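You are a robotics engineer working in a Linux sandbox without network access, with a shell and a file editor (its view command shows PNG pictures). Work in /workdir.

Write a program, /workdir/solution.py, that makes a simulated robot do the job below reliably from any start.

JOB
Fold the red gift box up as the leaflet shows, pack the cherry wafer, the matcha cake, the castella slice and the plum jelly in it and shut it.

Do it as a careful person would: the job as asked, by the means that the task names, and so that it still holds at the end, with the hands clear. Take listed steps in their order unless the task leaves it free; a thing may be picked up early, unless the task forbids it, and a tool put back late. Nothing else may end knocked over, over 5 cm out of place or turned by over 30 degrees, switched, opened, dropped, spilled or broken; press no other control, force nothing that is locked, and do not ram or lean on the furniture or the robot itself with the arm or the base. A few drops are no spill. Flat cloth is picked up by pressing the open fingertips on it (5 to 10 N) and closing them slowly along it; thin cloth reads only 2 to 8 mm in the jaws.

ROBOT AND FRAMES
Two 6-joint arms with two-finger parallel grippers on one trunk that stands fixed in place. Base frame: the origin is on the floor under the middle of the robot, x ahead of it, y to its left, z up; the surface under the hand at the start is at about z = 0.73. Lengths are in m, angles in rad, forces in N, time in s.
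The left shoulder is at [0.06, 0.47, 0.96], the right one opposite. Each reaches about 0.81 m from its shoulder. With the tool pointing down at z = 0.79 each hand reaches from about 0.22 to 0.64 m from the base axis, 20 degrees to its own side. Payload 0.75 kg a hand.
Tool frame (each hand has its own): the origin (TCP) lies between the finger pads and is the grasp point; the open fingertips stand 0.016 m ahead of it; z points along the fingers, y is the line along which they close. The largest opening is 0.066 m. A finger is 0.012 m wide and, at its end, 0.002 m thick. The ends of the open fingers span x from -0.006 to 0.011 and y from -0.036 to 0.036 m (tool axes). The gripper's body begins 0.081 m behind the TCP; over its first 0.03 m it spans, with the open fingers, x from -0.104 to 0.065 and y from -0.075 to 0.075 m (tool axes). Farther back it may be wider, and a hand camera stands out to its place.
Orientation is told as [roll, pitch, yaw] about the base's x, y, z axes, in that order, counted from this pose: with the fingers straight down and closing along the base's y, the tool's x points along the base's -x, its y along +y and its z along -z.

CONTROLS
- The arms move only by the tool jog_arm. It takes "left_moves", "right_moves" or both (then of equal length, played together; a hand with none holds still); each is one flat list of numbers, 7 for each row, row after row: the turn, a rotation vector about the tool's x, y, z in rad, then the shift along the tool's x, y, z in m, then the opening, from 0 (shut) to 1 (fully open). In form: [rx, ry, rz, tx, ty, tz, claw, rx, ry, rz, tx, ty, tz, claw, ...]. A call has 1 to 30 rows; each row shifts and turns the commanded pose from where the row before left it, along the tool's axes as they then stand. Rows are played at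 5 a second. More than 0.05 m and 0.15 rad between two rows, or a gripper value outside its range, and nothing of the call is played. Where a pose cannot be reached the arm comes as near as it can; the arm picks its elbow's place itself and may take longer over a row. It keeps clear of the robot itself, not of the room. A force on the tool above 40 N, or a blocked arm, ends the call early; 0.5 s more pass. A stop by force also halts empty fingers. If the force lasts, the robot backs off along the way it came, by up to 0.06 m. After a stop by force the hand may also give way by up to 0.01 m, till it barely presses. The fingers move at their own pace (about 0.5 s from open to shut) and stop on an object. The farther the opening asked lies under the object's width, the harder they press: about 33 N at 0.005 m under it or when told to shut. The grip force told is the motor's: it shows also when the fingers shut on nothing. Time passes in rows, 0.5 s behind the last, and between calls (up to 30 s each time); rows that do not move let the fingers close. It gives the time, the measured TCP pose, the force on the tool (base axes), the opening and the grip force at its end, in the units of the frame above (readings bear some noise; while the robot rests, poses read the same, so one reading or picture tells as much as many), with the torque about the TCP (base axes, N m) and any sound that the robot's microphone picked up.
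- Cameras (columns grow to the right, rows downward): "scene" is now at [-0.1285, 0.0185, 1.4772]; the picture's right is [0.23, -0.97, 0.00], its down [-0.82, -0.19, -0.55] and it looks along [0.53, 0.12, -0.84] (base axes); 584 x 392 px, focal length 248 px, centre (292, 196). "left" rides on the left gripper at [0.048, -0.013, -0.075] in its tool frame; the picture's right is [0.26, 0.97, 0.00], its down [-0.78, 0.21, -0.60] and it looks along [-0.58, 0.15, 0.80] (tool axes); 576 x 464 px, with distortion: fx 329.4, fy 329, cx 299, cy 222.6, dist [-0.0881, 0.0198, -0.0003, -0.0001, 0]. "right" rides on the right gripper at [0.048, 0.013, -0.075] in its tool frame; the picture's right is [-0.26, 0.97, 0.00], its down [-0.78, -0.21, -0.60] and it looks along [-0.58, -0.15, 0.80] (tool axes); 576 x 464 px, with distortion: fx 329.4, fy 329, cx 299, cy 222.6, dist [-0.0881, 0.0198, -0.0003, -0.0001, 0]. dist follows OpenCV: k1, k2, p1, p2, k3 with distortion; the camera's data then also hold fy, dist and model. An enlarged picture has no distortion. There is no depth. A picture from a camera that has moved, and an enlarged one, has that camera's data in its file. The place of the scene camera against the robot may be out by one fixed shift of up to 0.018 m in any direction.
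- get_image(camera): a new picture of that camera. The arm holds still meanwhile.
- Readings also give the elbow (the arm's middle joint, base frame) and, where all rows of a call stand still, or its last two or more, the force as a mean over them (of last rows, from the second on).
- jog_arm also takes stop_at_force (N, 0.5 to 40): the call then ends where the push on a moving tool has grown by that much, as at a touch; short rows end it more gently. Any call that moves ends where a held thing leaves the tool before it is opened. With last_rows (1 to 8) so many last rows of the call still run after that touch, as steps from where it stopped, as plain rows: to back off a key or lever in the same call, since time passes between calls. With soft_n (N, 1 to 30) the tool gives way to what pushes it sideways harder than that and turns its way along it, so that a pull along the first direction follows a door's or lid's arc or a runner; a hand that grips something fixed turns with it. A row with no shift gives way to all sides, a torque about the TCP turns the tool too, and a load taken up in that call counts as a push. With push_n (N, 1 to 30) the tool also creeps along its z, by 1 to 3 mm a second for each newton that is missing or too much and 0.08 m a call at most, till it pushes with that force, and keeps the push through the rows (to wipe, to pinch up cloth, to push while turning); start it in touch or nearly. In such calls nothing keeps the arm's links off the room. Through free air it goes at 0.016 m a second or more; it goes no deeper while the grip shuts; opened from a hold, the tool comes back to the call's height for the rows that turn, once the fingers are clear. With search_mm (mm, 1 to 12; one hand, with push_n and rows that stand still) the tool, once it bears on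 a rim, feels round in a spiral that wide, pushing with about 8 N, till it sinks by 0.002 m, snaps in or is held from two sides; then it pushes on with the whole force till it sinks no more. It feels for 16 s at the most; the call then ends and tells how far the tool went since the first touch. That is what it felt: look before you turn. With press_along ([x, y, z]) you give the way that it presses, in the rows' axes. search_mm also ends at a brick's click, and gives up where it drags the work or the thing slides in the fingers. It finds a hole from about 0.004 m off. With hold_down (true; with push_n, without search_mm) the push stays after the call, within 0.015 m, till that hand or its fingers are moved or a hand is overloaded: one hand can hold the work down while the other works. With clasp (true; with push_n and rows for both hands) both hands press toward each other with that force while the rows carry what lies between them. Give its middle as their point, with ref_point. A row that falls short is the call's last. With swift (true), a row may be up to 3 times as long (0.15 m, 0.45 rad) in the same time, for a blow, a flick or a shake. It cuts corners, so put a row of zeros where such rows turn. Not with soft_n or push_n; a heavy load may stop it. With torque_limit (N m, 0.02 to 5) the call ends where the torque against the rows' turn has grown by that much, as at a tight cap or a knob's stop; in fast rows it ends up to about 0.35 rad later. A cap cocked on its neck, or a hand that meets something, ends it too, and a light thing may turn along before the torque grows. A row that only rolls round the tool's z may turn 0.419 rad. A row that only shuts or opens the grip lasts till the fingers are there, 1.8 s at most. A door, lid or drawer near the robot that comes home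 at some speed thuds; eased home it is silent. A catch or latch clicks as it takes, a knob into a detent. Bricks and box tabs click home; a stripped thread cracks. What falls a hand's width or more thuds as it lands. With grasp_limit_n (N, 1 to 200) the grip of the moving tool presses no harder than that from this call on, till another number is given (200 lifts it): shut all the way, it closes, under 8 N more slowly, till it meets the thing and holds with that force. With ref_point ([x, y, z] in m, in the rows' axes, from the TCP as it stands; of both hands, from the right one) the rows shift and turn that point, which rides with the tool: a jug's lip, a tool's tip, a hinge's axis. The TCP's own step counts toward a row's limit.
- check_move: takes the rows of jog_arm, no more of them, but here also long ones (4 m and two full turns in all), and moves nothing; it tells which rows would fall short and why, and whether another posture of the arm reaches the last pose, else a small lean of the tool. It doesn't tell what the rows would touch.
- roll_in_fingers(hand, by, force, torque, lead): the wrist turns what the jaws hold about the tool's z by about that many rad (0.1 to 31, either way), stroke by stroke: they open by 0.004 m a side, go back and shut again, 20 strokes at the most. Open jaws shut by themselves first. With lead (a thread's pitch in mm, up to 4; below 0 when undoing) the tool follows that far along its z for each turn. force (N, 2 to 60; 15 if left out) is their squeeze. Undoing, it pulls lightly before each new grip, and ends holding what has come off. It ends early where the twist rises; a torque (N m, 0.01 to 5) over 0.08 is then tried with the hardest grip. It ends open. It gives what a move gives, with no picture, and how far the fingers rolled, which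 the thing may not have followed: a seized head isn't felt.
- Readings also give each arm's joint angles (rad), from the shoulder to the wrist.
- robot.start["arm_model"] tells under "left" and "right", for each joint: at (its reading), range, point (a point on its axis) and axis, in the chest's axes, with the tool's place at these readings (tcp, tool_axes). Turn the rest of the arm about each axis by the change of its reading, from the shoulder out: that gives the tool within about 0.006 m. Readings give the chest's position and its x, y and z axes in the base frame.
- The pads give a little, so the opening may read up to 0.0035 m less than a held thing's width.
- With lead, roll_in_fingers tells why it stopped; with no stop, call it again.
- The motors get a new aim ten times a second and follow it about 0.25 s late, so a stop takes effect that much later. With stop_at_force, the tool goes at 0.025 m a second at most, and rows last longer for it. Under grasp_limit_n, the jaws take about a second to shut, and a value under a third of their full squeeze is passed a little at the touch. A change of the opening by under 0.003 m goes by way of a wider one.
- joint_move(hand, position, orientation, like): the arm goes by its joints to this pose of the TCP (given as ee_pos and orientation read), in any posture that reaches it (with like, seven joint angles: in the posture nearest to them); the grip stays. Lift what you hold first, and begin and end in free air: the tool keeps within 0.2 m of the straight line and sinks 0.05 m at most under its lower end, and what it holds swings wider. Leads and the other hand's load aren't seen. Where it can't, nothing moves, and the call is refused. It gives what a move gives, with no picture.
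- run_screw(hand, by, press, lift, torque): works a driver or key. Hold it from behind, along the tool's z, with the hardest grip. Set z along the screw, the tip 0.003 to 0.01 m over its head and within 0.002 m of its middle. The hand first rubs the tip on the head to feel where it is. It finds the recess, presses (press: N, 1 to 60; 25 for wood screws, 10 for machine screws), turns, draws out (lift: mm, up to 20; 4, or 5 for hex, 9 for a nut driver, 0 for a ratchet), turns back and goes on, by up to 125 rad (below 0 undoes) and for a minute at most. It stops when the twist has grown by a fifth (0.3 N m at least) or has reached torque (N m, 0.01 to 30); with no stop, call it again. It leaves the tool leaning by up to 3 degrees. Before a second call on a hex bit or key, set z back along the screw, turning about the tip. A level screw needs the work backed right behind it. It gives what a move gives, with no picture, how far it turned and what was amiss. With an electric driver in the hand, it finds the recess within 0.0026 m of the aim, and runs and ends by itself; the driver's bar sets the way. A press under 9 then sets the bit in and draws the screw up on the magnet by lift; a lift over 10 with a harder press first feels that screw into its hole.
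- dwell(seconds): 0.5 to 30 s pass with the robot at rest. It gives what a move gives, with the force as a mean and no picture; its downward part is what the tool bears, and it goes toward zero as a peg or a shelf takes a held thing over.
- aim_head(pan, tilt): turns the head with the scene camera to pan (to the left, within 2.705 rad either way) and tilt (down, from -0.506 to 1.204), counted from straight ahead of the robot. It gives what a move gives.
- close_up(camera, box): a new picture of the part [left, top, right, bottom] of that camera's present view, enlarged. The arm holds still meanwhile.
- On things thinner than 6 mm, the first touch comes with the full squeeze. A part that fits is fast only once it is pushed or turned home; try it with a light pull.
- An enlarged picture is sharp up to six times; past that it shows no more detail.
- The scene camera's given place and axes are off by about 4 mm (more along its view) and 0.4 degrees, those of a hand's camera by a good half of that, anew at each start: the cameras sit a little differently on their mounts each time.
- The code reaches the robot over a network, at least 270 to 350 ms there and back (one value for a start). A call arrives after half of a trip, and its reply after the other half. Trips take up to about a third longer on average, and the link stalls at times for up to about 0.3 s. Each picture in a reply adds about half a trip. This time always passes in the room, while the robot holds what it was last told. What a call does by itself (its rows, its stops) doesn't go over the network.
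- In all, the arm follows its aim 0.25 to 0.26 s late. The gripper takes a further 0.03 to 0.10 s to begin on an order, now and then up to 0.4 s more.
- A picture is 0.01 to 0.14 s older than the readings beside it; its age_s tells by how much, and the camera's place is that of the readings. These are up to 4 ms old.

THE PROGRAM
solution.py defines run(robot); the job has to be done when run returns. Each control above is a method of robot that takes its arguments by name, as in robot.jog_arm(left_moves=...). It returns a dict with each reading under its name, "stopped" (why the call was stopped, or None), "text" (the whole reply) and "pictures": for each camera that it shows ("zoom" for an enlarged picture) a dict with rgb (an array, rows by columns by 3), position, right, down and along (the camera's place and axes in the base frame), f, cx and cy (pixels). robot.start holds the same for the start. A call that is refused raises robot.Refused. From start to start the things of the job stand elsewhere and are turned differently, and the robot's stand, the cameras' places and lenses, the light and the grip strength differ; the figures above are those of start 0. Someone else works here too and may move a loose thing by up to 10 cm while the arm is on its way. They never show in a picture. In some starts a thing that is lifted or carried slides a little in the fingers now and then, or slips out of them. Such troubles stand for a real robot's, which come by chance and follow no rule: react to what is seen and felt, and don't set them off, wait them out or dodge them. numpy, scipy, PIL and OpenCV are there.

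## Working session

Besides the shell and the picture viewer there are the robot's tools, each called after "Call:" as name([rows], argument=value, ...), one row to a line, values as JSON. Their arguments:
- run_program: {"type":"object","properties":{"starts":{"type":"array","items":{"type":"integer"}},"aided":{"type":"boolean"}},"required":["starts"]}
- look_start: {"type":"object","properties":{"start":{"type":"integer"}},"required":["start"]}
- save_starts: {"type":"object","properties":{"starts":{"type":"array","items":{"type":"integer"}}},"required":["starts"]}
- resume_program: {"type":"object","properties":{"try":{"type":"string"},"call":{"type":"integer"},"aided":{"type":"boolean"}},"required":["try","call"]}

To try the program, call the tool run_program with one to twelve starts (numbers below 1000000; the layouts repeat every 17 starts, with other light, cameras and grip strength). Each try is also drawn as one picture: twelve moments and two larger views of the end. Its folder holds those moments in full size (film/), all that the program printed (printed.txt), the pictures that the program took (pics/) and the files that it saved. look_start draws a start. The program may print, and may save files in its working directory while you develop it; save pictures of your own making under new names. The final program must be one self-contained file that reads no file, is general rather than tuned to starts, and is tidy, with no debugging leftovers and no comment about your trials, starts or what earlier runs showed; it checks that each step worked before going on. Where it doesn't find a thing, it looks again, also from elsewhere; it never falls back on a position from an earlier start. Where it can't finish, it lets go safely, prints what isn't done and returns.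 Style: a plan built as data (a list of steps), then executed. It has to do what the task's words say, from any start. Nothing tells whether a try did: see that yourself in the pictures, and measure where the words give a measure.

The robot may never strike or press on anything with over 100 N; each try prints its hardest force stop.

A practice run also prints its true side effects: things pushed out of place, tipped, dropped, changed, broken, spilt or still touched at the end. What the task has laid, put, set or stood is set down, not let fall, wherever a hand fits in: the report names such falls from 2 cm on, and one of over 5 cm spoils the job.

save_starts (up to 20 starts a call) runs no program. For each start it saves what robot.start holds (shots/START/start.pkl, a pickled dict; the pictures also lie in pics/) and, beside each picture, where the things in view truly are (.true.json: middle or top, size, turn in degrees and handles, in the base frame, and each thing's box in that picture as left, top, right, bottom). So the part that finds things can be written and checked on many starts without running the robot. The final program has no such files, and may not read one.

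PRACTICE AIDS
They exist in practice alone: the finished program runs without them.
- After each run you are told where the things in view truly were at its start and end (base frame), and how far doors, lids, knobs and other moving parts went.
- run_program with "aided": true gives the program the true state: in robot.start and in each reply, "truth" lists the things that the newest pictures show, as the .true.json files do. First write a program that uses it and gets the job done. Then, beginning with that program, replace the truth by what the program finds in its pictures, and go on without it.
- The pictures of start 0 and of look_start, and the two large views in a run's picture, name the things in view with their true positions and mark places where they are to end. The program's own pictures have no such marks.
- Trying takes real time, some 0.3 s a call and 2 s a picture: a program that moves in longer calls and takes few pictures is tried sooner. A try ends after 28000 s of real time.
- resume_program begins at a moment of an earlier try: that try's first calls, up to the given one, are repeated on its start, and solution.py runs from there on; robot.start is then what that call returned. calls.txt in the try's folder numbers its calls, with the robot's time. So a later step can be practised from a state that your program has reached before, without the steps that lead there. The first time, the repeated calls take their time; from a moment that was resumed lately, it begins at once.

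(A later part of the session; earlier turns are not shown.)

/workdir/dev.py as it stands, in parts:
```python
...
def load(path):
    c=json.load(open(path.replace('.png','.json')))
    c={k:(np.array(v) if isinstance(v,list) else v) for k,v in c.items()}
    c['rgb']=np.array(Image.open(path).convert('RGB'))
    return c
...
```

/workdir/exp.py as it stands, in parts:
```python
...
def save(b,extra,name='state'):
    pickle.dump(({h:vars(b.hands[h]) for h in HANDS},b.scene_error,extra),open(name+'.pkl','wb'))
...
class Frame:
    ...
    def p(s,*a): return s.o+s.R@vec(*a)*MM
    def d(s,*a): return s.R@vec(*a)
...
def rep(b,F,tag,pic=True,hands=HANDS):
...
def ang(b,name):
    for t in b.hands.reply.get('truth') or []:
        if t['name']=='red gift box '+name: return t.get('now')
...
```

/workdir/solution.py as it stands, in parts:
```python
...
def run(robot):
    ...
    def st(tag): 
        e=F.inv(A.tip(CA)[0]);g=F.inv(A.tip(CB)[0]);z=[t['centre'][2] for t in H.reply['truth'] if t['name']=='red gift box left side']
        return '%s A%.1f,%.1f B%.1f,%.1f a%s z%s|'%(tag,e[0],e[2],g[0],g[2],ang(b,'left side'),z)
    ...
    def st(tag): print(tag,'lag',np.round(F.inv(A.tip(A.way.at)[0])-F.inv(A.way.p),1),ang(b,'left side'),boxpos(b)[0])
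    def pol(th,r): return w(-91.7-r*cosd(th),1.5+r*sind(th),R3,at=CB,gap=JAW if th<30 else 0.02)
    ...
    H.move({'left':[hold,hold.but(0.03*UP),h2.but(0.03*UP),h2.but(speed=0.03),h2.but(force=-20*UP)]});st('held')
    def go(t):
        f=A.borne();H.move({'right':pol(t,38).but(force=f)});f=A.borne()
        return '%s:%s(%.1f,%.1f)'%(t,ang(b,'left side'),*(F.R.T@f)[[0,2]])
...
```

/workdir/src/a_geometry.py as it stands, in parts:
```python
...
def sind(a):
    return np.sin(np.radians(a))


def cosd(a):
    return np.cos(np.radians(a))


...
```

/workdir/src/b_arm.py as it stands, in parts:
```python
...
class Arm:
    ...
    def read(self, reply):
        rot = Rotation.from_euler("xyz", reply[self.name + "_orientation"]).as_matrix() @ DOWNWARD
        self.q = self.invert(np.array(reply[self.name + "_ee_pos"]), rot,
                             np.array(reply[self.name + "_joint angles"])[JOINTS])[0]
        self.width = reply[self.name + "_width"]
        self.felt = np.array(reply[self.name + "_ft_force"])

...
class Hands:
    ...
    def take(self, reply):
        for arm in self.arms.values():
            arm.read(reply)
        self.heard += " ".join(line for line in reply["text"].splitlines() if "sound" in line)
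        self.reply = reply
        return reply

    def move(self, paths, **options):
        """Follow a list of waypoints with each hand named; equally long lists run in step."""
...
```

Call:
resume_program(try="009_start6", call=35, aided=true)

```text
start 6: the program ran to its end; ended at 212 s after 51 calls; force stops 0; side effects: gb box is still touched; gb box left side is still touched; picture: runs/021_start6/film.png
truly, at the start (base frame, m): red gift box middle [0.454, -0.016, 0.731], turned 5.0 degrees; cherry wafer middle [0.376, 0.439, 0.743], turned -66.0 degrees; red gift box inside top [0.454, -0.014, 0.733], turned 5.0 degrees; matcha cake middle [0.369, -0.412, 0.743], turned 13.0 degrees; castella slice middle [0.469, 0.476, 0.743], turned -71.0 degrees; plum jelly middle [0.341, -0.316, 0.743], turned 22.0 degrees; red gift box left front ear middle [0.349, -0.134, 0.731], turned to -0.0 degrees (shut 90.0, open 0.0); red gift box left side middle [0.339, -0.027, 0.731], turned to 0.0 degrees (shut 90.0, open 0.0); red gift box left lid wing middle [0.329, 0.183, 0.731], turned to 0.0 degrees (shut 90.0, open 0.0); red gift box front wall middle [0.464, -0.121, 0.731], turned to -0.0 degrees (shut 90.0, open 0.0); red gift box lid middle [0.434, 0.19, 0.731], turned to 0.0 degrees (shut 90.0, open 0.0); red gift box wall top middle [0.466, -0.148, 0.731], turned to -0.0 degrees (shut 90.0, open 0.0); red gift box inner wall middle [0.469, -0.175, 0.731], turned to 0.0 degrees (shut 90.0, open 0.0); red gift box lid flap middle [0.425, 0.285, 0.731], turned to 0.0 degrees (shut 90.0, open 0.0); red gift box left back ear middle [0.329, 0.078, 0.731], turned to 0.0 degrees (shut 90.0, open 0.0); red gift box back wall middle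 [0.444, 0.09, 0.731], turned to -0.0 degrees (shut 90.0, open 0.0)
truly, at the end (base frame, m): red gift box middle [0.455, -0.014, 0.731], turned 4.0 degrees; cherry wafer middle [0.376, 0.439, 0.743], turned -66.0 degrees; red gift box inside top [0.455, -0.013, 0.733], turned 4.0 degrees; matcha cake middle [0.369, -0.412, 0.743], turned 13.0 degrees; castella slice middle [0.469, 0.476, 0.743], turned -71.0 degrees; plum jelly middle [0.341, -0.316, 0.743], turned 22.0 degrees; red gift box back wall middle [0.447, 0.091, 0.731], turned to 0.2 degrees (shut 90.0, open 0.0); red gift box left back ear middle [0.342, 0.083, 0.751], turned to 0.0 degrees (shut 90.0, open 0.0); red gift box left side middle [0.35, -0.022, 0.751], turned to 55.2 degrees (shut 90.0, open 0.0); red gift box right back ear middle [0.562, 0.1, 0.732], turned to 0.0 degrees (shut 90.0, open 0.0); red gift box right side middle [0.57, -0.005, 0.732], turned to 1.4 degrees (shut 90.0, open 0.0); red gift box lid middle [0.439, 0.191, 0.732], turned to -0.2 degrees (shut 90.0, open 0.0); red gift box right lid wing middle [0.544, 0.203, 0.732], turned to 0.9 degrees (shut 90.0, open 0.0); red gift box left lid wing middle [0.334, 0.186, 0.732], turned to -0.0 degrees (shut 90.0, open 0.0); red gift box front wall middle [0.463, -0.12, 0.732], turned to -0.0 degrees (shut 90.0, open 0.0); red gift box right front ear middle [0.578, -0.112, 0.732], turned to -0.0 degrees (shut 90.0, open 0.0)
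truly, parts that move: red gift box left front ear turns from 90 (shut) to 0 (open) degrees: -0 at the start, -0 to -0 on the way, -0 at the end; red gift box left side turns from 90 (shut) to 0 (open) degrees: 0 at the start, 0 to 131.1 on the way, 55.2 at the end; red gift box left lid wing turns from 90 (shut) to 0 (open) degrees: 0 at the start, 0 to 0 on the way, -0 at the end; red gift box front wall turns from 90 (shut) to 0 (open) degrees: -0 at the start, -0 to -0 on the way, -0 at the end; red gift box lid turns from 90 (shut) to 0 (open) degrees: 0 at the start, -0.2 to 0 on the way, -0.2 at the end; red gift box wall top turns from 90 (shut) to 0 (open) degrees: -0 at the start, -0 to -0 on the way, -0 at the end; red gift box inner wall turns from 90 (shut) to 0 (open) degrees: 0 at the start, 0 to 0 on the way, 0 at the end; red gift box lid flap turns from 90 (shut) to 0 (open) degrees: 0 at the start, 0 to 0 on the way, 0 at the end
2.5 12 10 in A-139.5,1.4 B-141.7,1.8 a-0.0 z[0.732]|lift A-138.9,10.1 B-141.1,10.5 a-0.0 z[0.739]|roll A-139.2,11.9 B-141.1,7.1 a0.3 z[0.741]|yaw A-140.0,10.6 B-138.0,5.8 a0.3 z[0.74]|lean A-134.6,12.9 B-131.6,8.8 a1.1 z[0.747]| ([0.455, -0.017, 0.738], 6.0)
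8 lag [ 2.2 -2.3 -4. ] 1.5 [0.455, -0.016, 0.736]
 89.8  box [0.455, -0.016, 0.736] 6 tilt 3; Lside 1.5; Rside 3; back wall 0.8; Rlid wing 0.9 
held lag [ 2.4 -1.  -3.9] 13.7 [0.456, -0.017, 0.731]
12:13.6(-9.0,15.6) 18:20.8(-9.1,16.5) 24:26.8(-8.4,15.7) 30:38.3(-2.0,5.9) 36:38.7(1.3,1.3) 42:40.6(1.9,1.0) 48:41.3(0.4,4.5) 54:48.3(0.0,5.8)
free 47.9 free 30.3 free 23.2
 lag [ 1.6 -0.5 -1.1] 23.2 [0.455, -0.015, 0.731]
25:29.3(-2.8,4.3) 35:32.0(-1.0,3.0) 45:38.3(1.1,2.3) 55:47.6(0.5,4.3) 65:56.7(-1.3,7.5) 75:64.5(-0.5,7.9) 85:94.2(-0.8,6.2) 90:99.7(-1.0,3.9)
 122.6  box [0.455, -0.015, 0.731] 4 tilt 0; Lside 99.7; Rside 1.5; Rlid wing 1 
free 88.8 free 57.2 free 52.7 free 52.7
 lag [-1.2 -1.  -1.8] 52.7 [0.455, -0.015, 0.731]
35:52.7(-0.1,0.8) 50:52.7(-4.8,5.9) 65:58.3(-2.2,3.7) 80:71.9(2.0,-0.1) 90:85.2(1.1,1.3) 100:94.6(2.2,0.5) 110:106.2(3.2,-0.6) 120:120.2(1.3,1.1) 130:129.7(0.2,1.8)
 142.4  box [0.455, -0.015, 0.731] 4 tilt 0; Lside 129.9; Rside 1.5; Rlid wing 0.9 
free 131.1 free 85.6 free 72.0 free 62.8
 lag [ 1.3  0.7 -0.4] 62.8 [0.455, -0.015, 0.731]
20s lag [-1.2 -1.6 -4.2] 57.6 [0.455, -0.014, 0.731]
20s lag [-2.  -1.8 -5.3] 55.9 [0.455, -0.014, 0.731]
20s lag [-2.4 -1.9 -6.1] 55.2 [0.455, -0.014, 0.731]
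```

```bash
cd /workdir; python3 - <<'E'
s=open('solution.py').read()
i=s.index("    def go(t):")
s=s[:i]+'''    def pol(th,r,tau=0,gap=0.0):
        n=F.d(sind(th),0,cosd(th))
        return Way(F.p(-91.7-r*cosd(th),V[0]-10,1.5+r*sind(th))-1.5*MM*n,R3,gap,n*tau/r*1e3,0.05,CB-vec(0,JAW-gap,0)/2)
    def tq(t): return 0.2*np.radians(min(t,13)+0.38*max(t-13,0))
    H.move({'right':[pol(t,36,tq(t),JAW) for t in range(15,56,10)]});st(55)
    H.move({'right':[pol(55,36,tq(55),JAW),pol(20,45,0,JAW),pol(20,55,0,JAW),pol(20,55)]});st('free')
    for top,wait in((90,0),(90,30),(130,0),(150,0),(165,0),(178,0),(178,30)):
        H.move({'right':[pol(20,38)]+[pol(t,38,tq(t)) for t in [*range(30,top,10),top]]});st(top)
        if wait: H.take(robot.dwell(seconds=wait))
        if top>160 and not wait: rep(b,F,'',1,[])
        H.move({'right':[pol(t,38) for t in range(top,15,-15)]});st('free')
    H.move({'right':pol(30,70)})
    for k in range(2): H.take(robot.dwell(seconds=30));st('30s')
    save(b,place)
'''
open('solution.py','w').write(s)
E
```

```text
(no output)
```

Call:
resume_program(try="009_start6", call=35, aided=true)

```text
start 6: the program ran to its end; ended at 273 s after 33 calls; force stops 0; side effects: gb box is still touched; picture: runs/022_start6/film.png
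truly, at the start (base frame, m): red gift box middle [0.454, -0.016, 0.731], turned 5.0 degrees; cherry wafer middle [0.376, 0.439, 0.743], turned -66.0 degrees; red gift box inside top [0.454, -0.014, 0.733], turned 5.0 degrees; matcha cake middle [0.369, -0.412, 0.743], turned 13.0 degrees; castella slice middle [0.469, 0.476, 0.743], turned -71.0 degrees; plum jelly middle [0.341, -0.316, 0.743], turned 22.0 degrees; red gift box left front ear middle [0.349, -0.134, 0.731], turned to -0.0 degrees (shut 90.0, open 0.0); red gift box left side middle [0.339, -0.027, 0.731], turned to 0.0 degrees (shut 90.0, open 0.0); red gift box left lid wing middle [0.329, 0.183, 0.731], turned to 0.0 degrees (shut 90.0, open 0.0); red gift box front wall middle [0.464, -0.121, 0.731], turned to -0.0 degrees (shut 90.0, open 0.0); red gift box lid middle [0.434, 0.19, 0.731], turned to 0.0 degrees (shut 90.0, open 0.0); red gift box wall top middle [0.466, -0.148, 0.731], turned to -0.0 degrees (shut 90.0, open 0.0); red gift box inner wall middle [0.469, -0.175, 0.731], turned to 0.0 degrees (shut 90.0, open 0.0); red gift box lid flap middle [0.425, 0.285, 0.731], turned to 0.0 degrees (shut 90.0, open 0.0); red gift box left back ear middle [0.329, 0.078, 0.731], turned to 0.0 degrees (shut 90.0, open 0.0); red gift box back wall middle [0.444, 0.09, 0.731], turned to -0.0 degrees (shut 90.0, open 0.0)
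truly, at the end (base frame, m): red gift box middle [0.453, -0.008, 0.731], turned 1.0 degrees; cherry wafer middle [0.376, 0.439, 0.743], turned -66.0 degrees; red gift box inside top [0.453, -0.006, 0.733], turned 1.0 degrees; matcha cake middle [0.369, -0.412, 0.743], turned 13.0 degrees; castella slice middle [0.469, 0.476, 0.743], turned -71.0 degrees; plum jelly middle [0.341, -0.316, 0.743], turned 22.0 degrees; red gift box back wall middle [0.45, 0.098, 0.732], turned to 0.3 degrees (shut 90.0, open 0.0); red gift box left side middle [0.358, -0.01, 0.755], turned to 82.8 degrees (shut 90.0, open 0.0); red gift box left back ear middle [0.339, 0.088, 0.753], turned to -38.5 degrees (shut 90.0, open 0.0); red gift box right back ear middle [0.566, 0.1, 0.732], turned to 0.2 degrees (shut 90.0, open 0.0); red gift box right side middle [0.569, -0.005, 0.732], turned to 1.3 degrees (shut 90.0, open 0.0); red gift box lid middle [0.448, 0.198, 0.732], turned to -0.3 degrees (shut 90.0, open 0.0); red gift box left front ear middle [0.342, -0.111, 0.753], turned to -40.9 degrees (shut 90.0, open 0.0); red gift box right lid wing middle [0.553, 0.204, 0.732], turned to 0.7 degrees (shut 90.0, open 0.0); red gift box front wall middle [0.456, -0.114, 0.732], turned to 0.7 degrees (shut 90.0, open 0.0); red gift box left lid wing middle [0.342, 0.199, 0.732], turned to -0.0 degrees (shut 90.0, open 0.0)
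truly, parts that move: red gift box left front ear turns from 90 (shut) to 0 (open) degrees: -0 at the start, -78.9 to -0 on the way, -40.9 at the end; red gift box left side turns from 90 (shut) to 0 (open) degrees: 0 at the start, 0 to 161.6 on the way, 82.8 at the end; red gift box left lid wing turns from 90 (shut) to 0 (open) degrees: 0 at the start, 0 to 0 on the way, -0 at the end; red gift box front wall turns from 90 (shut) to 0 (open) degrees: -0 at the start, -0 to 1.1 on the way, 0.7 at the end; red gift box lid turns from 90 (shut) to 0 (open) degrees: 0 at the start, -0.4 to 0 on the way, -0.3 at the end; red gift box wall top turns from 90 (shut) to 0 (open) degrees: -0 at the start, -0.1 to -0 on the way, -0.1 at the end; red gift box inner wall turns from 90 (shut) to 0 (open) degrees: 0 at the start, 0 to 0 on the way, 0 at the end; red gift box lid flap turns from 90 (shut) to 0 (open) degrees: 0 at the start, 0 to 0 on the way, 0 at the end
2.5 12 10 in A-139.6,1.4 B-141.7,1.8 a-0.0 z[0.732]|lift A-139.1,10.7 B-141.3,11.1 a-0.0 z[0.74]|roll A-139.2,11.3 B-141.2,6.6 a0.2 z[0.741]|yaw A-140.5,10.9 B-138.4,6.2 a0.3 z[0.741]|lean A-135.9,12.5 B-132.9,8.3 a0.8 z[0.745]| ([0.455, -0.017, 0.737], 6.0)
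8 lag [ 2.1 -2.5 -3.9] 1.3 [0.455, -0.016, 0.736]
 90.1  box [0.455, -0.016, 0.736] 6 tilt 3; Lside 1.3; Rside 3; back wall 0.8; Rlid wing 0.8 
held lag [ 2.4 -1.4 -3.9] 14.7 [0.455, -0.016, 0.731]
55 lag [-6.4  3.3 -2.1] 44.6 [0.455, -0.016, 0.731]
free lag [ 3.7 -0.9  1.7] 20.5 [0.455, -0.016, 0.731]
90 lag [13.2 -5.1  5.4] 105.7 [0.455, -0.014, 0.731]
free lag [4.1 0.3 1.8] 53.5 [0.455, -0.014, 0.731]
90 lag [14.1 -5.   4.5] 107.0 [0.455, -0.014, 0.731]
free lag [ 2.5  0.6 -0.1] 65.1 [0.456, -0.013, 0.731]
130 lag [ 9.4 -9.2 -0.3] 138.0 [0.456, -0.013, 0.731]
free lag [ 3.8 -1.4  2.2] 73.8 [0.456, -0.013, 0.731]
150 lag [10.6 -5.3  6.3] 146.0 [0.458, -0.008, 0.731]
free lag [3.3 0.  1.5] 80.8 [0.458, -0.008, 0.731]
165 lag [13.7 -8.8  7.2] 159.0 [0.46, -0.006, 0.731]
 158.0  box [0.46, -0.006, 0.731] 3 tilt 0; Lside 159.8; Lback ear -73.8; Rside 1.4; Lfront ear -73.8; front wall 1.1; Rlid wing 0.8 
free lag [ 3.7 -1.8  3.3] 89.1 [0.46, -0.006, 0.731]
178 lag [18.1 -9.3 13.6] 161.6 [0.46, -0.004, 0.731]
 166.2  box [0.46, -0.004, 0.731] 3 tilt 0; Lside 161.6; Lback ear -78.9; Lfront ear -78.9; Rside 1.4; front wall 1.1; Rlid wing 0.8 
free lag [39.  -5.1 32.5] 82.4 [0.46, -0.004, 0.732]
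178 lag [ 43.1 -22.6  21.3] 138.3 [0.46, -0.004, 0.731]
free lag [36.1 -5.1 31.7] 82.5 [0.455, -0.006, 0.731]
30s lag [ 9.4 -1.8  3.9] 82.8 [0.453, -0.008, 0.731]
30s lag [ 9.2 -1.7  5.8] 82.8 [0.453, -0.008, 0.731]
```

```bash
cd /workdir; python3 - <<'E'
s=open('solution.py').read()
i=s.index("    for top,wait in(")
s=s[:i]+'''    def tq(t): return 0.04
    for top,wait in((100,0),(100,0),(100,0),(100,10),(100,30),(100,60),(100,120),(100,240)):
        H.move({'right':[pol(30,38)]+[pol(t,38,tq(t)) for t in [*range(40,top,10),top]]});a0=ang(b,'left side')
        for k in range(0,wait,30): H.take(robot.dwell(seconds=min(30,wait)))
        a1=ang(b,'left side')
        H.move({'right':[pol(t,38) for t in range(top,29,-10)]});print(wait,a0,a1,'free',ang(b,'left side'))
    H.move({'right':pol(30,70)})
    for k in range(3): H.take(robot.dwell(seconds=30));st('30s')
    save(b,place)
'''
open('solution.py','w').write(s)
E
```

```text
(no output)
```

Call:
resume_program(try="009_start6", call=35, aided=true)

```text
start 6: the program ran to its end; ended at 709 s after 48 calls; force stops 0; side effects: gb box is still touched; picture: runs/023_start6/film.png
truly, at the start (base frame, m): red gift box middle [0.454, -0.016, 0.731], turned 5.0 degrees; cherry wafer middle [0.376, 0.439, 0.743], turned -66.0 degrees; red gift box inside top [0.454, -0.014, 0.733], turned 5.0 degrees; matcha cake middle [0.369, -0.412, 0.743], turned 13.0 degrees; castella slice middle [0.469, 0.476, 0.743], turned -71.0 degrees; plum jelly middle [0.341, -0.316, 0.743], turned 22.0 degrees; red gift box left front ear middle [0.349, -0.134, 0.731], turned to -0.0 degrees (shut 90.0, open 0.0); red gift box left side middle [0.339, -0.027, 0.731], turned to 0.0 degrees (shut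 90.0, open 0.0); red gift box left lid wing middle [0.329, 0.183, 0.731], turned to 0.0 degrees (shut 90.0, open 0.0); red gift box front wall middle [0.464, -0.121, 0.731], turned to -0.0 degrees (shut 90.0, open 0.0); red gift box lid middle [0.434, 0.19, 0.731], turned to 0.0 degrees (shut 90.0, open 0.0); red gift box wall top middle [0.466, -0.148, 0.731], turned to -0.0 degrees (shut 90.0, open 0.0); red gift box inner wall middle [0.469, -0.175, 0.731], turned to 0.0 degrees (shut 90.0, open 0.0); red gift box lid flap middle [0.425, 0.285, 0.731], turned to 0.0 degrees (shut 90.0, open 0.0); red gift box left back ear middle [0.329, 0.078, 0.731], turned to 0.0 degrees (shut 90.0, open 0.0); red gift box back wall middle [0.444, 0.09, 0.731], turned to -0.0 degrees (shut 90.0, open 0.0)
truly, at the end (base frame, m): red gift box middle [0.456, -0.015, 0.731], turned 5.0 degrees; cherry wafer middle [0.376, 0.439, 0.743], turned -66.0 degrees; red gift box inside top [0.456, -0.013, 0.733], turned 5.0 degrees; matcha cake middle [0.369, -0.412, 0.743], turned 13.0 degrees; castella slice middle [0.469, 0.476, 0.743], turned -71.0 degrees; plum jelly middle [0.341, -0.316, 0.743], turned 22.0 degrees; red gift box back wall middle [0.447, 0.091, 0.732], turned to 0.3 degrees (shut 90.0, open 0.0); red gift box left side middle [0.341, -0.024, 0.738], turned to 16.5 degrees (shut 90.0, open 0.0); red gift box left back ear middle [0.333, 0.08, 0.738], turned to -0.0 degrees (shut 90.0, open 0.0); red gift box right back ear middle [0.562, 0.1, 0.732], turned to 0.1 degrees (shut 90.0, open 0.0); red gift box right side middle [0.571, -0.005, 0.732], turned to 1.0 degrees (shut 90.0, open 0.0); red gift box lid middle [0.438, 0.191, 0.732], turned to -0.2 degrees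 (shut 90.0, open 0.0); red gift box right lid wing middle [0.543, 0.203, 0.732], turned to 0.5 degrees (shut 90.0, open 0.0); red gift box left front ear middle [0.351, -0.131, 0.738], turned to -0.1 degrees (shut 90.0, open 0.0); red gift box left lid wing middle [0.333, 0.185, 0.732], turned to -0.0 degrees (shut 90.0, open 0.0); red gift box front wall middle [0.465, -0.12, 0.732], turned to -0.0 degrees (shut 90.0, open 0.0)
truly, parts that move: red gift box left front ear turns from 90 (shut) to 0 (open) degrees: -0 at the start, -0.1 to -0 on the way, -0.1 at the end; red gift box left side turns from 90 (shut) to 0 (open) degrees: 0 at the start, 0 to 41.2 on the way, 16.5 at the end; red gift box left lid wing turns from 90 (shut) to 0 (open) degrees: 0 at the start, 0 to 0 on the way, -0 at the end; red gift box front wall turns from 90 (shut) to 0 (open) degrees: -0 at the start, -0 to -0 on the way, -0 at the end; red gift box lid turns from 90 (shut) to 0 (open) degrees: 0 at the start, -0.2 to 0 on the way, -0.2 at the end; red gift box wall top turns from 90 (shut) to 0 (open) degrees: -0 at the start, -0 to -0 on the way, -0 at the end; red gift box inner wall turns from 90 (shut) to 0 (open) degrees: 0 at the start, 0 to 0 on the way, 0 at the end; red gift box lid flap turns from 90 (shut) to 0 (open) degrees: 0 at the start, 0 to 0 on the way, 0 at the end
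2.5 12 10 in A-139.5,1.4 B-141.7,1.7 a-0.0 z[0.732]|lift A-139.0,11.4 B-141.2,11.8 a0.1 z[0.74]|roll A-139.3,11.9 B-141.2,7.1 a0.3 z[0.741]|yaw A-140.3,11.6 B-138.3,6.8 a0.3 z[0.741]|lean A-135.4,13.0 B-132.4,8.8 a1.1 z[0.746]| ([0.456, -0.017, 0.738], 6.0)
8 lag [ 1.8 -3.1 -3.9] 1.3 [0.455, -0.017, 0.736]
 89.9  box [0.455, -0.017, 0.736] 6 tilt 3; Lside 1.3; Rside 3; back wall 0.8; Rlid wing 0.9 
held lag [ 2.5 -1.5 -3.9] 14.7 [0.456, -0.018, 0.731]
55 lag [-8.7  3.6 -3.1] 41.2 [0.456, -0.018, 0.731]
free lag [ 3.4 -0.6  1.5] 18.8 [0.456, -0.017, 0.731]
0 16.7 16.7 free 16.7
0 16.7 16.7 free 16.7
0 16.7 16.7 free 16.7
10 16.7 16.7 free 16.7
30 16.7 16.6 free 16.6
60 16.6 16.6 free 16.6
120 16.6 16.6 free 16.6
240 16.6 16.5 free 16.5
30s lag [10.3  1.3  0.6] 16.5 [0.456, -0.015, 0.731]
30s lag [10.3  2.1  2.5] 16.5 [0.456, -0.015, 0.731]
30s lag [10.1  2.1  3.7] 16.5 [0.456, -0.015, 0.731]
```

```bash
cd /workdir; python3 dev.py 2 1.0 $(ls runs/021*/pics/*zoom.png | tail -3) $(ls runs/022*/pics/*zoom.png | tail -1); python3 - <<'E'
import json,glob
for s in range(17):
    T=json.load(open(f'/workdir/shots/{s}/pics/000_scene.true.json'))
    T=T if isinstance(T,list) else T.get('things',T)
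    print(s,[(t['name'][:9],[round(a,2) for a in t.get('centre',t.get('top'))[:2]],t.get('yaw')) for t in T if 'tray' in t['name'] or t['name']=='red gift box' or 'leaf' in t['name']])
E
```

```text
0 [('red gift ', [0.41, -0.13], 7.0)]
1 [('red gift ', [0.45, -0.02], 13.0)]
2 [('red gift ', [0.45, 0.07], 12.0)]
3 [('red gift ', [0.49, -0.04], 12.0)]
4 [('red gift ', [0.5, 0.01], -10.0), ('black swe', [0.53, 0.46], 74.0)]
5 [('red gift ', [0.48, 0.02], 0.0), ('brown swe', [0.44, -0.38], 155.0)]
6 [('red gift ', [0.45, -0.02], 5.0)]
7 [('red gift ', [0.45, 0.15], -176.0)]
8 [('red gift ', [0.44, 0.13], 177.0)]
9 [('red gift ', [0.47, -0.02], -158.0)]
10 [('red gift ', [0.45, -0.03], -3.0), ('brown swe', [0.39, -0.34], -103.0)]
11 [('red gift ', [0.45, 0.03], 175.0)]
12 [('red gift ', [0.45, -0.01], 10.0)]
13 [('red gift ', [0.4, 0.08], 147.0), ('brown swe', [0.4, -0.37], -113.0)]
14 [('red gift ', [0.45, 0.02], -15.0), ('brown swe', [0.41, -0.38], -153.0)]
15 [('red gift ', [0.45, -0.08], -2.0)]
16 [('red gift ', [0.45, -0.03], -2.0), ('brown swe', [0.51, -0.35], -75.0)]
```

View /workdir/pics/s.png

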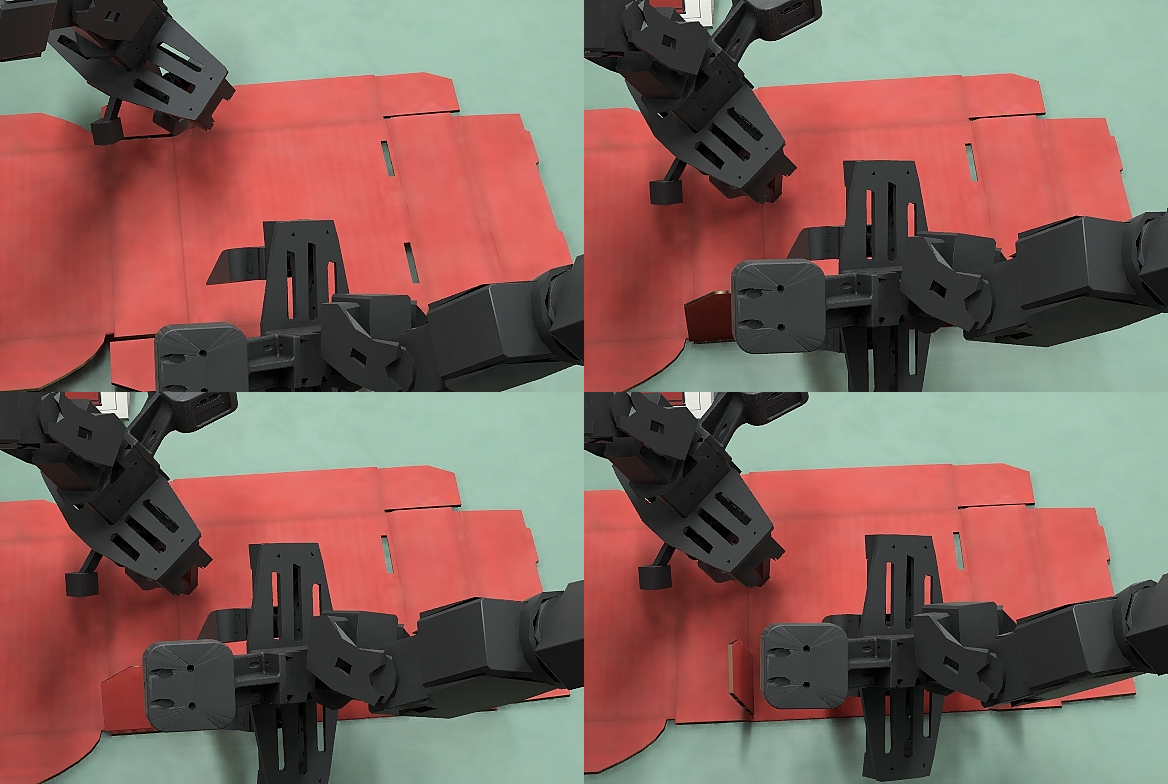

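```bash
cd /workdir; ls; wc -l src/*.py exp.py dev.py solution.py; cat src/a_geometry.py src/b_arm.py
```

```text
FS.pkl
V.pkl
V2.pkl
__pycache__
dev.py
exp.py
fit0.py
fit1.py
fit2.py
geo0.py
kin.py
pics
reach.py
runs
servo.py
servo2.py
shots
solution.py
src
start0
tipcal.py
tipcal2.py
tipcal3.py
tipcal4.py
   69 src/a_geometry.py
  228 src/b_arm.py
  155 src/c_vision.py
   92 src/d_calibrate.py
  118 src/e_robot.py
   46 exp.py
   31 dev.py
   49 solution.py
  788 total
import cv2
import numpy as np
from scipy.ndimage import map_coordinates
from scipy.spatial.transform import Rotation

MM = 0.001
TABLE = 0.730                       # height of the table top
CARD = 3 * MM                       # thickness of the card
UP = np.array([0.0, 0.0, 1.0])
HANDS = ("left", "right")
SIDE = {"left": 1, "right": -1}


class Trouble(Exception):
    """A step could not be done."""


# ---------------------------------------------------------------- geometry

def vec(*a):
    return np.array(a, float)


def unit(v):
    v = np.asarray(v, float)
    return v / np.linalg.norm(v)


def turn(v):
    """Rotation matrix of a rotation vector."""
    return cv2.Rodrigues(np.asarray(v, float))[0]


def turn_of(m):
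    """Rotation vector of a rotation matrix."""
    return Rotation.from_matrix(m).as_rotvec()


def axes(z, y):
    """Tool axes with the fingers along z, closing as nearly along y as can be."""
    z = unit(z)
    y = unit(np.asarray(y, float) - z * (z @ np.asarray(y, float)))
    return np.stack([np.cross(y, z), y, z], 1)


def sind(a):
    return np.sin(np.radians(a))


def cosd(a):
    return np.cos(np.radians(a))


def wrap(a, period=2 * np.pi):
    return (a + period / 2) % period - period / 2


def solve(residual, x, step, rounds=4):
    """Gauss-Newton least squares; gives the solution and its information matrix."""
    x = np.array(x, float)
    step = np.broadcast_to(step, x.shape)
    for _ in range(rounds):
        r = residual(x)
        jac = np.stack([(residual(x + d) - r) / s for d, s in zip(np.diag(step), step)], 1)
        x = x - np.linalg.lstsq(jac, r, rcond=None)[0]
    return x, jac.T @ jac


DOWNWARD = axes(-UP, (0, 1, 0))
from a_geometry import *  # DEV
# -------------------------------------------------------------------- arms

JOINTS = [0, 1, 3, 4, 5, 6]                             # the model's third joint is fixed
STIFFNESS = vec(43, 265, 227, 10, 37, 10)               # N m / rad of the joint servos
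FRICTION = vec(5.0, 1.7, 3.5, 3.0, 1.7, 3.0) * 1e-3     # rad of lag without load
LOAD_FRICTION = 1.9e-3                                  # further rad of lag for each N m
SAG = 3.25e-3                                           # rad for each N m of weight
TIP = vec(0.003, 0, 0.016)                              # middle of the fingers' ends, tool axes
JAW = 0.066                                             # widest opening
ROW = 0.2                                               # seconds


class Way:
    """A waypoint: where the tool's point `at` is to be, the tool's axes, its opening and the force to bear there."""

    def __init__(self, p, rot, gap=0.0, force=(0, 0, 0), speed=0.15, at=TIP):
        self.p, self.rot, self.gap, self.at = np.array(p, float), rot, gap, at
        self.force, self.speed = np.array(force, float), speed

    def but(self, shift=0.0, **changes):
        fields = dict(p=self.p + shift, rot=self.rot, gap=self.gap, force=self.force, speed=self.speed, at=self.at)
        return Way(**{**fields, **changes})

    def towards(self, other, s):
        return Way(self.p + s * (other.p - self.p),
                   turn(s * turn_of(other.rot @ self.rot.T)) @ self.rot,
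                   self.gap + s * (other.gap - self.gap),
                   self.force + s * (other.force - self.force), other.speed,
                   self.at + s * (other.at - self.at))

    def rows_to(self, other):
        here = self.p + self.rot @ (other.at - self.at)
        need = max(np.linalg.norm(other.p - here) / (other.speed * ROW),
                   np.linalg.norm(turn_of(other.rot @ self.rot.T)) / 0.11,
                   np.linalg.norm(other.force - self.force) / 3.0,
                   abs(other.gap - self.gap) / 0.02)
        return max(1, int(np.ceil(need - 1e-6)))


class Arm:
    """One arm: its chain, its calibration, and commands that make up for friction and sag."""

    def __init__(self, start, name):
        model, chest = start["arm_model"][name], np.array(start["chest position"])
        self.name, self.side = name, SIDE[name]
        self.zero = np.array(model["at"])[JOINTS]
        self.limits = np.array(model["range"])[JOINTS]
        self.points = np.array(model["point"])[JOINTS] + chest
        self.hinges = np.array([unit(a) for a in np.array(model["axis"])[JOINTS]])
        self.tcp = np.array(model["tcp"]) + chest
        self.tool = Rotation.from_matrix(np.array(model["tool_axes"]).T).as_matrix()
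        self.shoulder = self.points[1]
        self.error = np.zeros(15)       # joint zeros, base shift, camera shift, camera turn
        self.read(start)
        self.mount = None               # the hand camera's told pose in tool axes
        self.settle(*self.chain(self.q)[:2], self.width)

    def chain(self, q):
        """TCP, tool axes, Jacobian and joint places at these joint angles."""
        rot, shift, places, hinges = np.eye(3), np.zeros(3), [], []
        for hinge, point, angle in zip(self.hinges, self.points, q - self.zero):
            places.append(rot @ point + shift)
            hinges.append(rot @ hinge)
            step = turn(hinge * angle)
            shift = shift + rot @ (point - step @ point)
            rot = rot @ step
        tcp, places, hinges = rot @ self.tcp + shift, np.array(places), np.array(hinges)
        return tcp, rot @ self.tool, np.vstack([np.cross(hinges, tcp - places).T, hinges.T]), places

    def invert(self, tcp, rot, q):
        """Joint angles near q for a pose, and by how much they miss it."""
        weight = vec(1, 1, 1, 0.2, 0.2, 0.2)
        for _ in range(60):
            p, r, jac, _ = self.chain(q)
            miss = weight * np.r_[tcp - p, turn_of(rot @ r.T)]
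            if np.abs(miss).max() < 2e-5:
                break
            jac = jac * weight[:, None]
            step = jac.T @ np.linalg.solve(jac @ jac.T + 1e-5 * np.eye(6), miss)
            q = np.clip(q + step * min(1.0, 0.3 / np.abs(step).max()), *self.limits.T)
        return q, np.linalg.norm(miss)

    def weight_torque(self, q):
        tcp, rot, jac, at = self.chain(q)
        masses = vec(0, 0.8, 0.35, 0.4, 0.12, 0.45)
        centres = np.array([at[0], (at[1] + at[2]) / 2, 0.4 * at[2] + 0.6 * at[3], (at[3] + at[4]) / 2,
                            (at[4] + at[5]) / 2, tcp - rot @ vec(0.005, 0, 0.1)])
        return np.array([jac[3:, j] @ np.cross(masses[j:] @ (centres[j:] - at[j]), -9.81 * UP)
                         for j in range(6)])

    def read(self, reply):
        rot = Rotation.from_euler("xyz", reply[self.name + "_orientation"]).as_matrix() @ DOWNWARD
        self.q = self.invert(np.array(reply[self.name + "_ee_pos"]), rot,
                             np.array(reply[self.name + "_joint angles"])[JOINTS])[0]
        self.width = reply[self.name + "_width"]
        self.felt = np.array(reply[self.name + "_ft_force"])

    def read_camera(self, place, rot):
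        """Joint angles from the camera pose told with a picture, which is newer than the last reading."""
        if self.mount is None:
            tcp, tool = self.chain(self.q)[:2]
            self.mount = (tool.T @ (place - tcp), tool.T @ rot)
        tool = rot @ self.mount[1].T
        self.q = self.invert(place - tool @ self.mount[0], tool, self.q)[0]

    def settle(self, tcp, rot, gap):
        """Take this commanded pose as the one that the next rows start from."""
        self.command, self.aim, self.sense = (tcp, rot), self.q, np.zeros(6)
        self.way = Way(*self.tip(), gap)

    def true_tool(self, q, error=None):
        error = self.error if error is None else error
        tcp, rot = self.chain(q + error[:6])[:2]
        return tcp + error[6:9], rot

    def tip(self, at=TIP):
        """Where a point of the tool truly is, and the tool's true axes."""
        tcp, rot = self.true_tool(self.q)
        return tcp + rot @ at, rot

    def borne(self):
        """The force that the tool bears, judged by how far it lags behind its waypoint."""
        _, rot, jac, _ = self.chain(self.q)
        lever = jac[:3] + np.cross(jac[3:].T, rot @ self.way.at).T
        return self.way.force + np.linalg.solve(lever / STIFFNESS @ lever.T, self.way.p - self.tip(self.way.at)[0])

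    def joints_for(self, way, near, rounds=25):
        """Joint angles near `near` for a waypoint, and by how much the fingertips miss it.

        With the wrist nearly straight or the arm stretched, the tool's axes give way before its tip does."""
        weight = vec(1, 1, 1, 0.02, 0.02, 0.02)
        damping = vec(0.002, 0.002, 0.002, 0.004, 0.001, 0.001)
        low, high = self.limits[:, 0] + 0.04, self.limits[:, 1] - 0.04
        low[2] = 0.55
        q = np.array(near, float)
        for k in range(rounds + 2):
            tcp, rot, jac, _ = self.chain(q + self.error[:6])
            miss = np.r_[way.p - tcp - rot @ way.at - self.error[6:9], turn_of(way.rot @ rot.T)]
            jac[:3] += np.cross(jac[3:].T, rot @ way.at).T
            jac = jac * weight[:, None]
            for _ in range(2):
                step = np.linalg.solve(jac.T @ jac + np.diag(damping ** 2), jac.T @ (weight * miss))
                jac = jac * ~((q <= low) & (step < 0) | (q >= high) & (step > 0))
            q = np.clip(q + step * min(1.0, 0.3 / (np.abs(step).max() + 1e-9)), low, high)
            if np.abs(step).max() < 2e-4:
                break
        return q, np.linalg.norm(miss[:3]), np.linalg.norm(miss[3:])

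    def row(self, way):
        """The jog row that brings the fingertips to this waypoint."""
        q, miss, askew = self.joints_for(way, self.aim, 3)
        if miss > 4 * MM or askew > 0.35:
            raise Trouble("the %s hand cannot reach %s" % (self.name, np.round(way.p, 3)))
        self.sense = np.clip(self.sense + (q - self.aim) / 1e-3, -1, 1)
        self.aim, self.way = q, way
        _, rot, jac, _ = self.chain(q)
        push = jac.T @ np.r_[way.force, np.cross(rot @ way.at, way.force)]
        weight = self.weight_torque(q)
        lead = self.sense * (FRICTION + LOAD_FRICTION * np.abs(weight)) - SAG * weight + push / STIFFNESS
        tcp, rot = self.chain(np.clip(q + lead, *self.limits.T))[:2]
        last_tcp, last_rot = self.command
        spin, shift = turn_of(last_rot.T @ rot), last_rot.T @ (tcp - last_tcp)
        spin *= min(1.0, 0.148 / (np.linalg.norm(spin) + 1e-9))
        shift *= min(1.0, 0.049 / (np.linalg.norm(shift) + 1e-9))
        self.command = (last_tcp + last_rot @ shift, last_rot @ turn(spin))
        return [float(a) for a in (*spin, *shift, np.clip(way.gap / JAW, 0, 1))]


class Hands:
    """Both arms, moved along waypoints."""

    def __init__(self, robot):
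        self.robot = robot
        self.arms = {name: Arm(robot.start, name) for name in HANDS}
        self.heard = ""

    def __getitem__(self, name):
        return self.arms[name]

    def take(self, reply):
        for arm in self.arms.values():
            arm.read(reply)
        self.heard += " ".join(line for line in reply["text"].splitlines() if "sound" in line)
        self.reply = reply
        return reply

    def move(self, paths, **options):
        """Follow a list of waypoints with each hand named; equally long lists run in step."""
        paths = {name: [path] if isinstance(path, Way) else list(path) for name, path in paths.items()}
        length = max(map(len, paths.values()))
        last = {name: self[name].way for name in paths}
        fine = {name: [] for name in paths}
        for k in range(length):
            goal = {name: path[min(k, len(path) - 1)] for name, path in paths.items()}
            n = max(last[name].rows_to(goal[name]) for name in paths)
            for name in paths:
                fine[name] += [last[name].towards(goal[name], (i + 1) / n) for i in range(n)]
            last = goal
        total = len(next(iter(fine.values())))
        for k in range(0, total, 30):
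            before = {name: dict(vars(self[name])) for name in paths}
            try:
                rows = {name + "_moves": [a for way in ways[k:k + 30] for a in self[name].row(way)]
                        for name, ways in fine.items()}
            except Trouble:
                for name in paths:
                    vars(self[name]).update(before[name])
                raise
            reply = self.take(self.robot.jog_arm(**rows, **options))
            if reply["stopped"]:
                for name in paths:
                    arm = self[name]
                    arm.settle(*arm.chain(arm.q)[:2], arm.way.gap)
                return reply["stopped"]
        return None

    def swing(self, name, way, like):
        """Go by the joints, through free air, to the posture nearest to `like`."""
        arm = self[name]
        q, miss, _ = arm.joints_for(way, like)
        if miss > 4 * MM:
            raise Trouble("the %s hand cannot reach %s" % (name, np.round(way.p, 3)))
        tcp, rot = arm.chain(q)[:2]
        self.take(self.robot.joint_move(
            hand=name, position=tcp.tolist(), like=np.insert(q, 2, 0.0).tolist(),
            orientation=Rotation.from_matrix(rot @ DOWNWARD).as_euler("xyz").tolist()))
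        arm.settle(tcp, rot, arm.way.gap)
```

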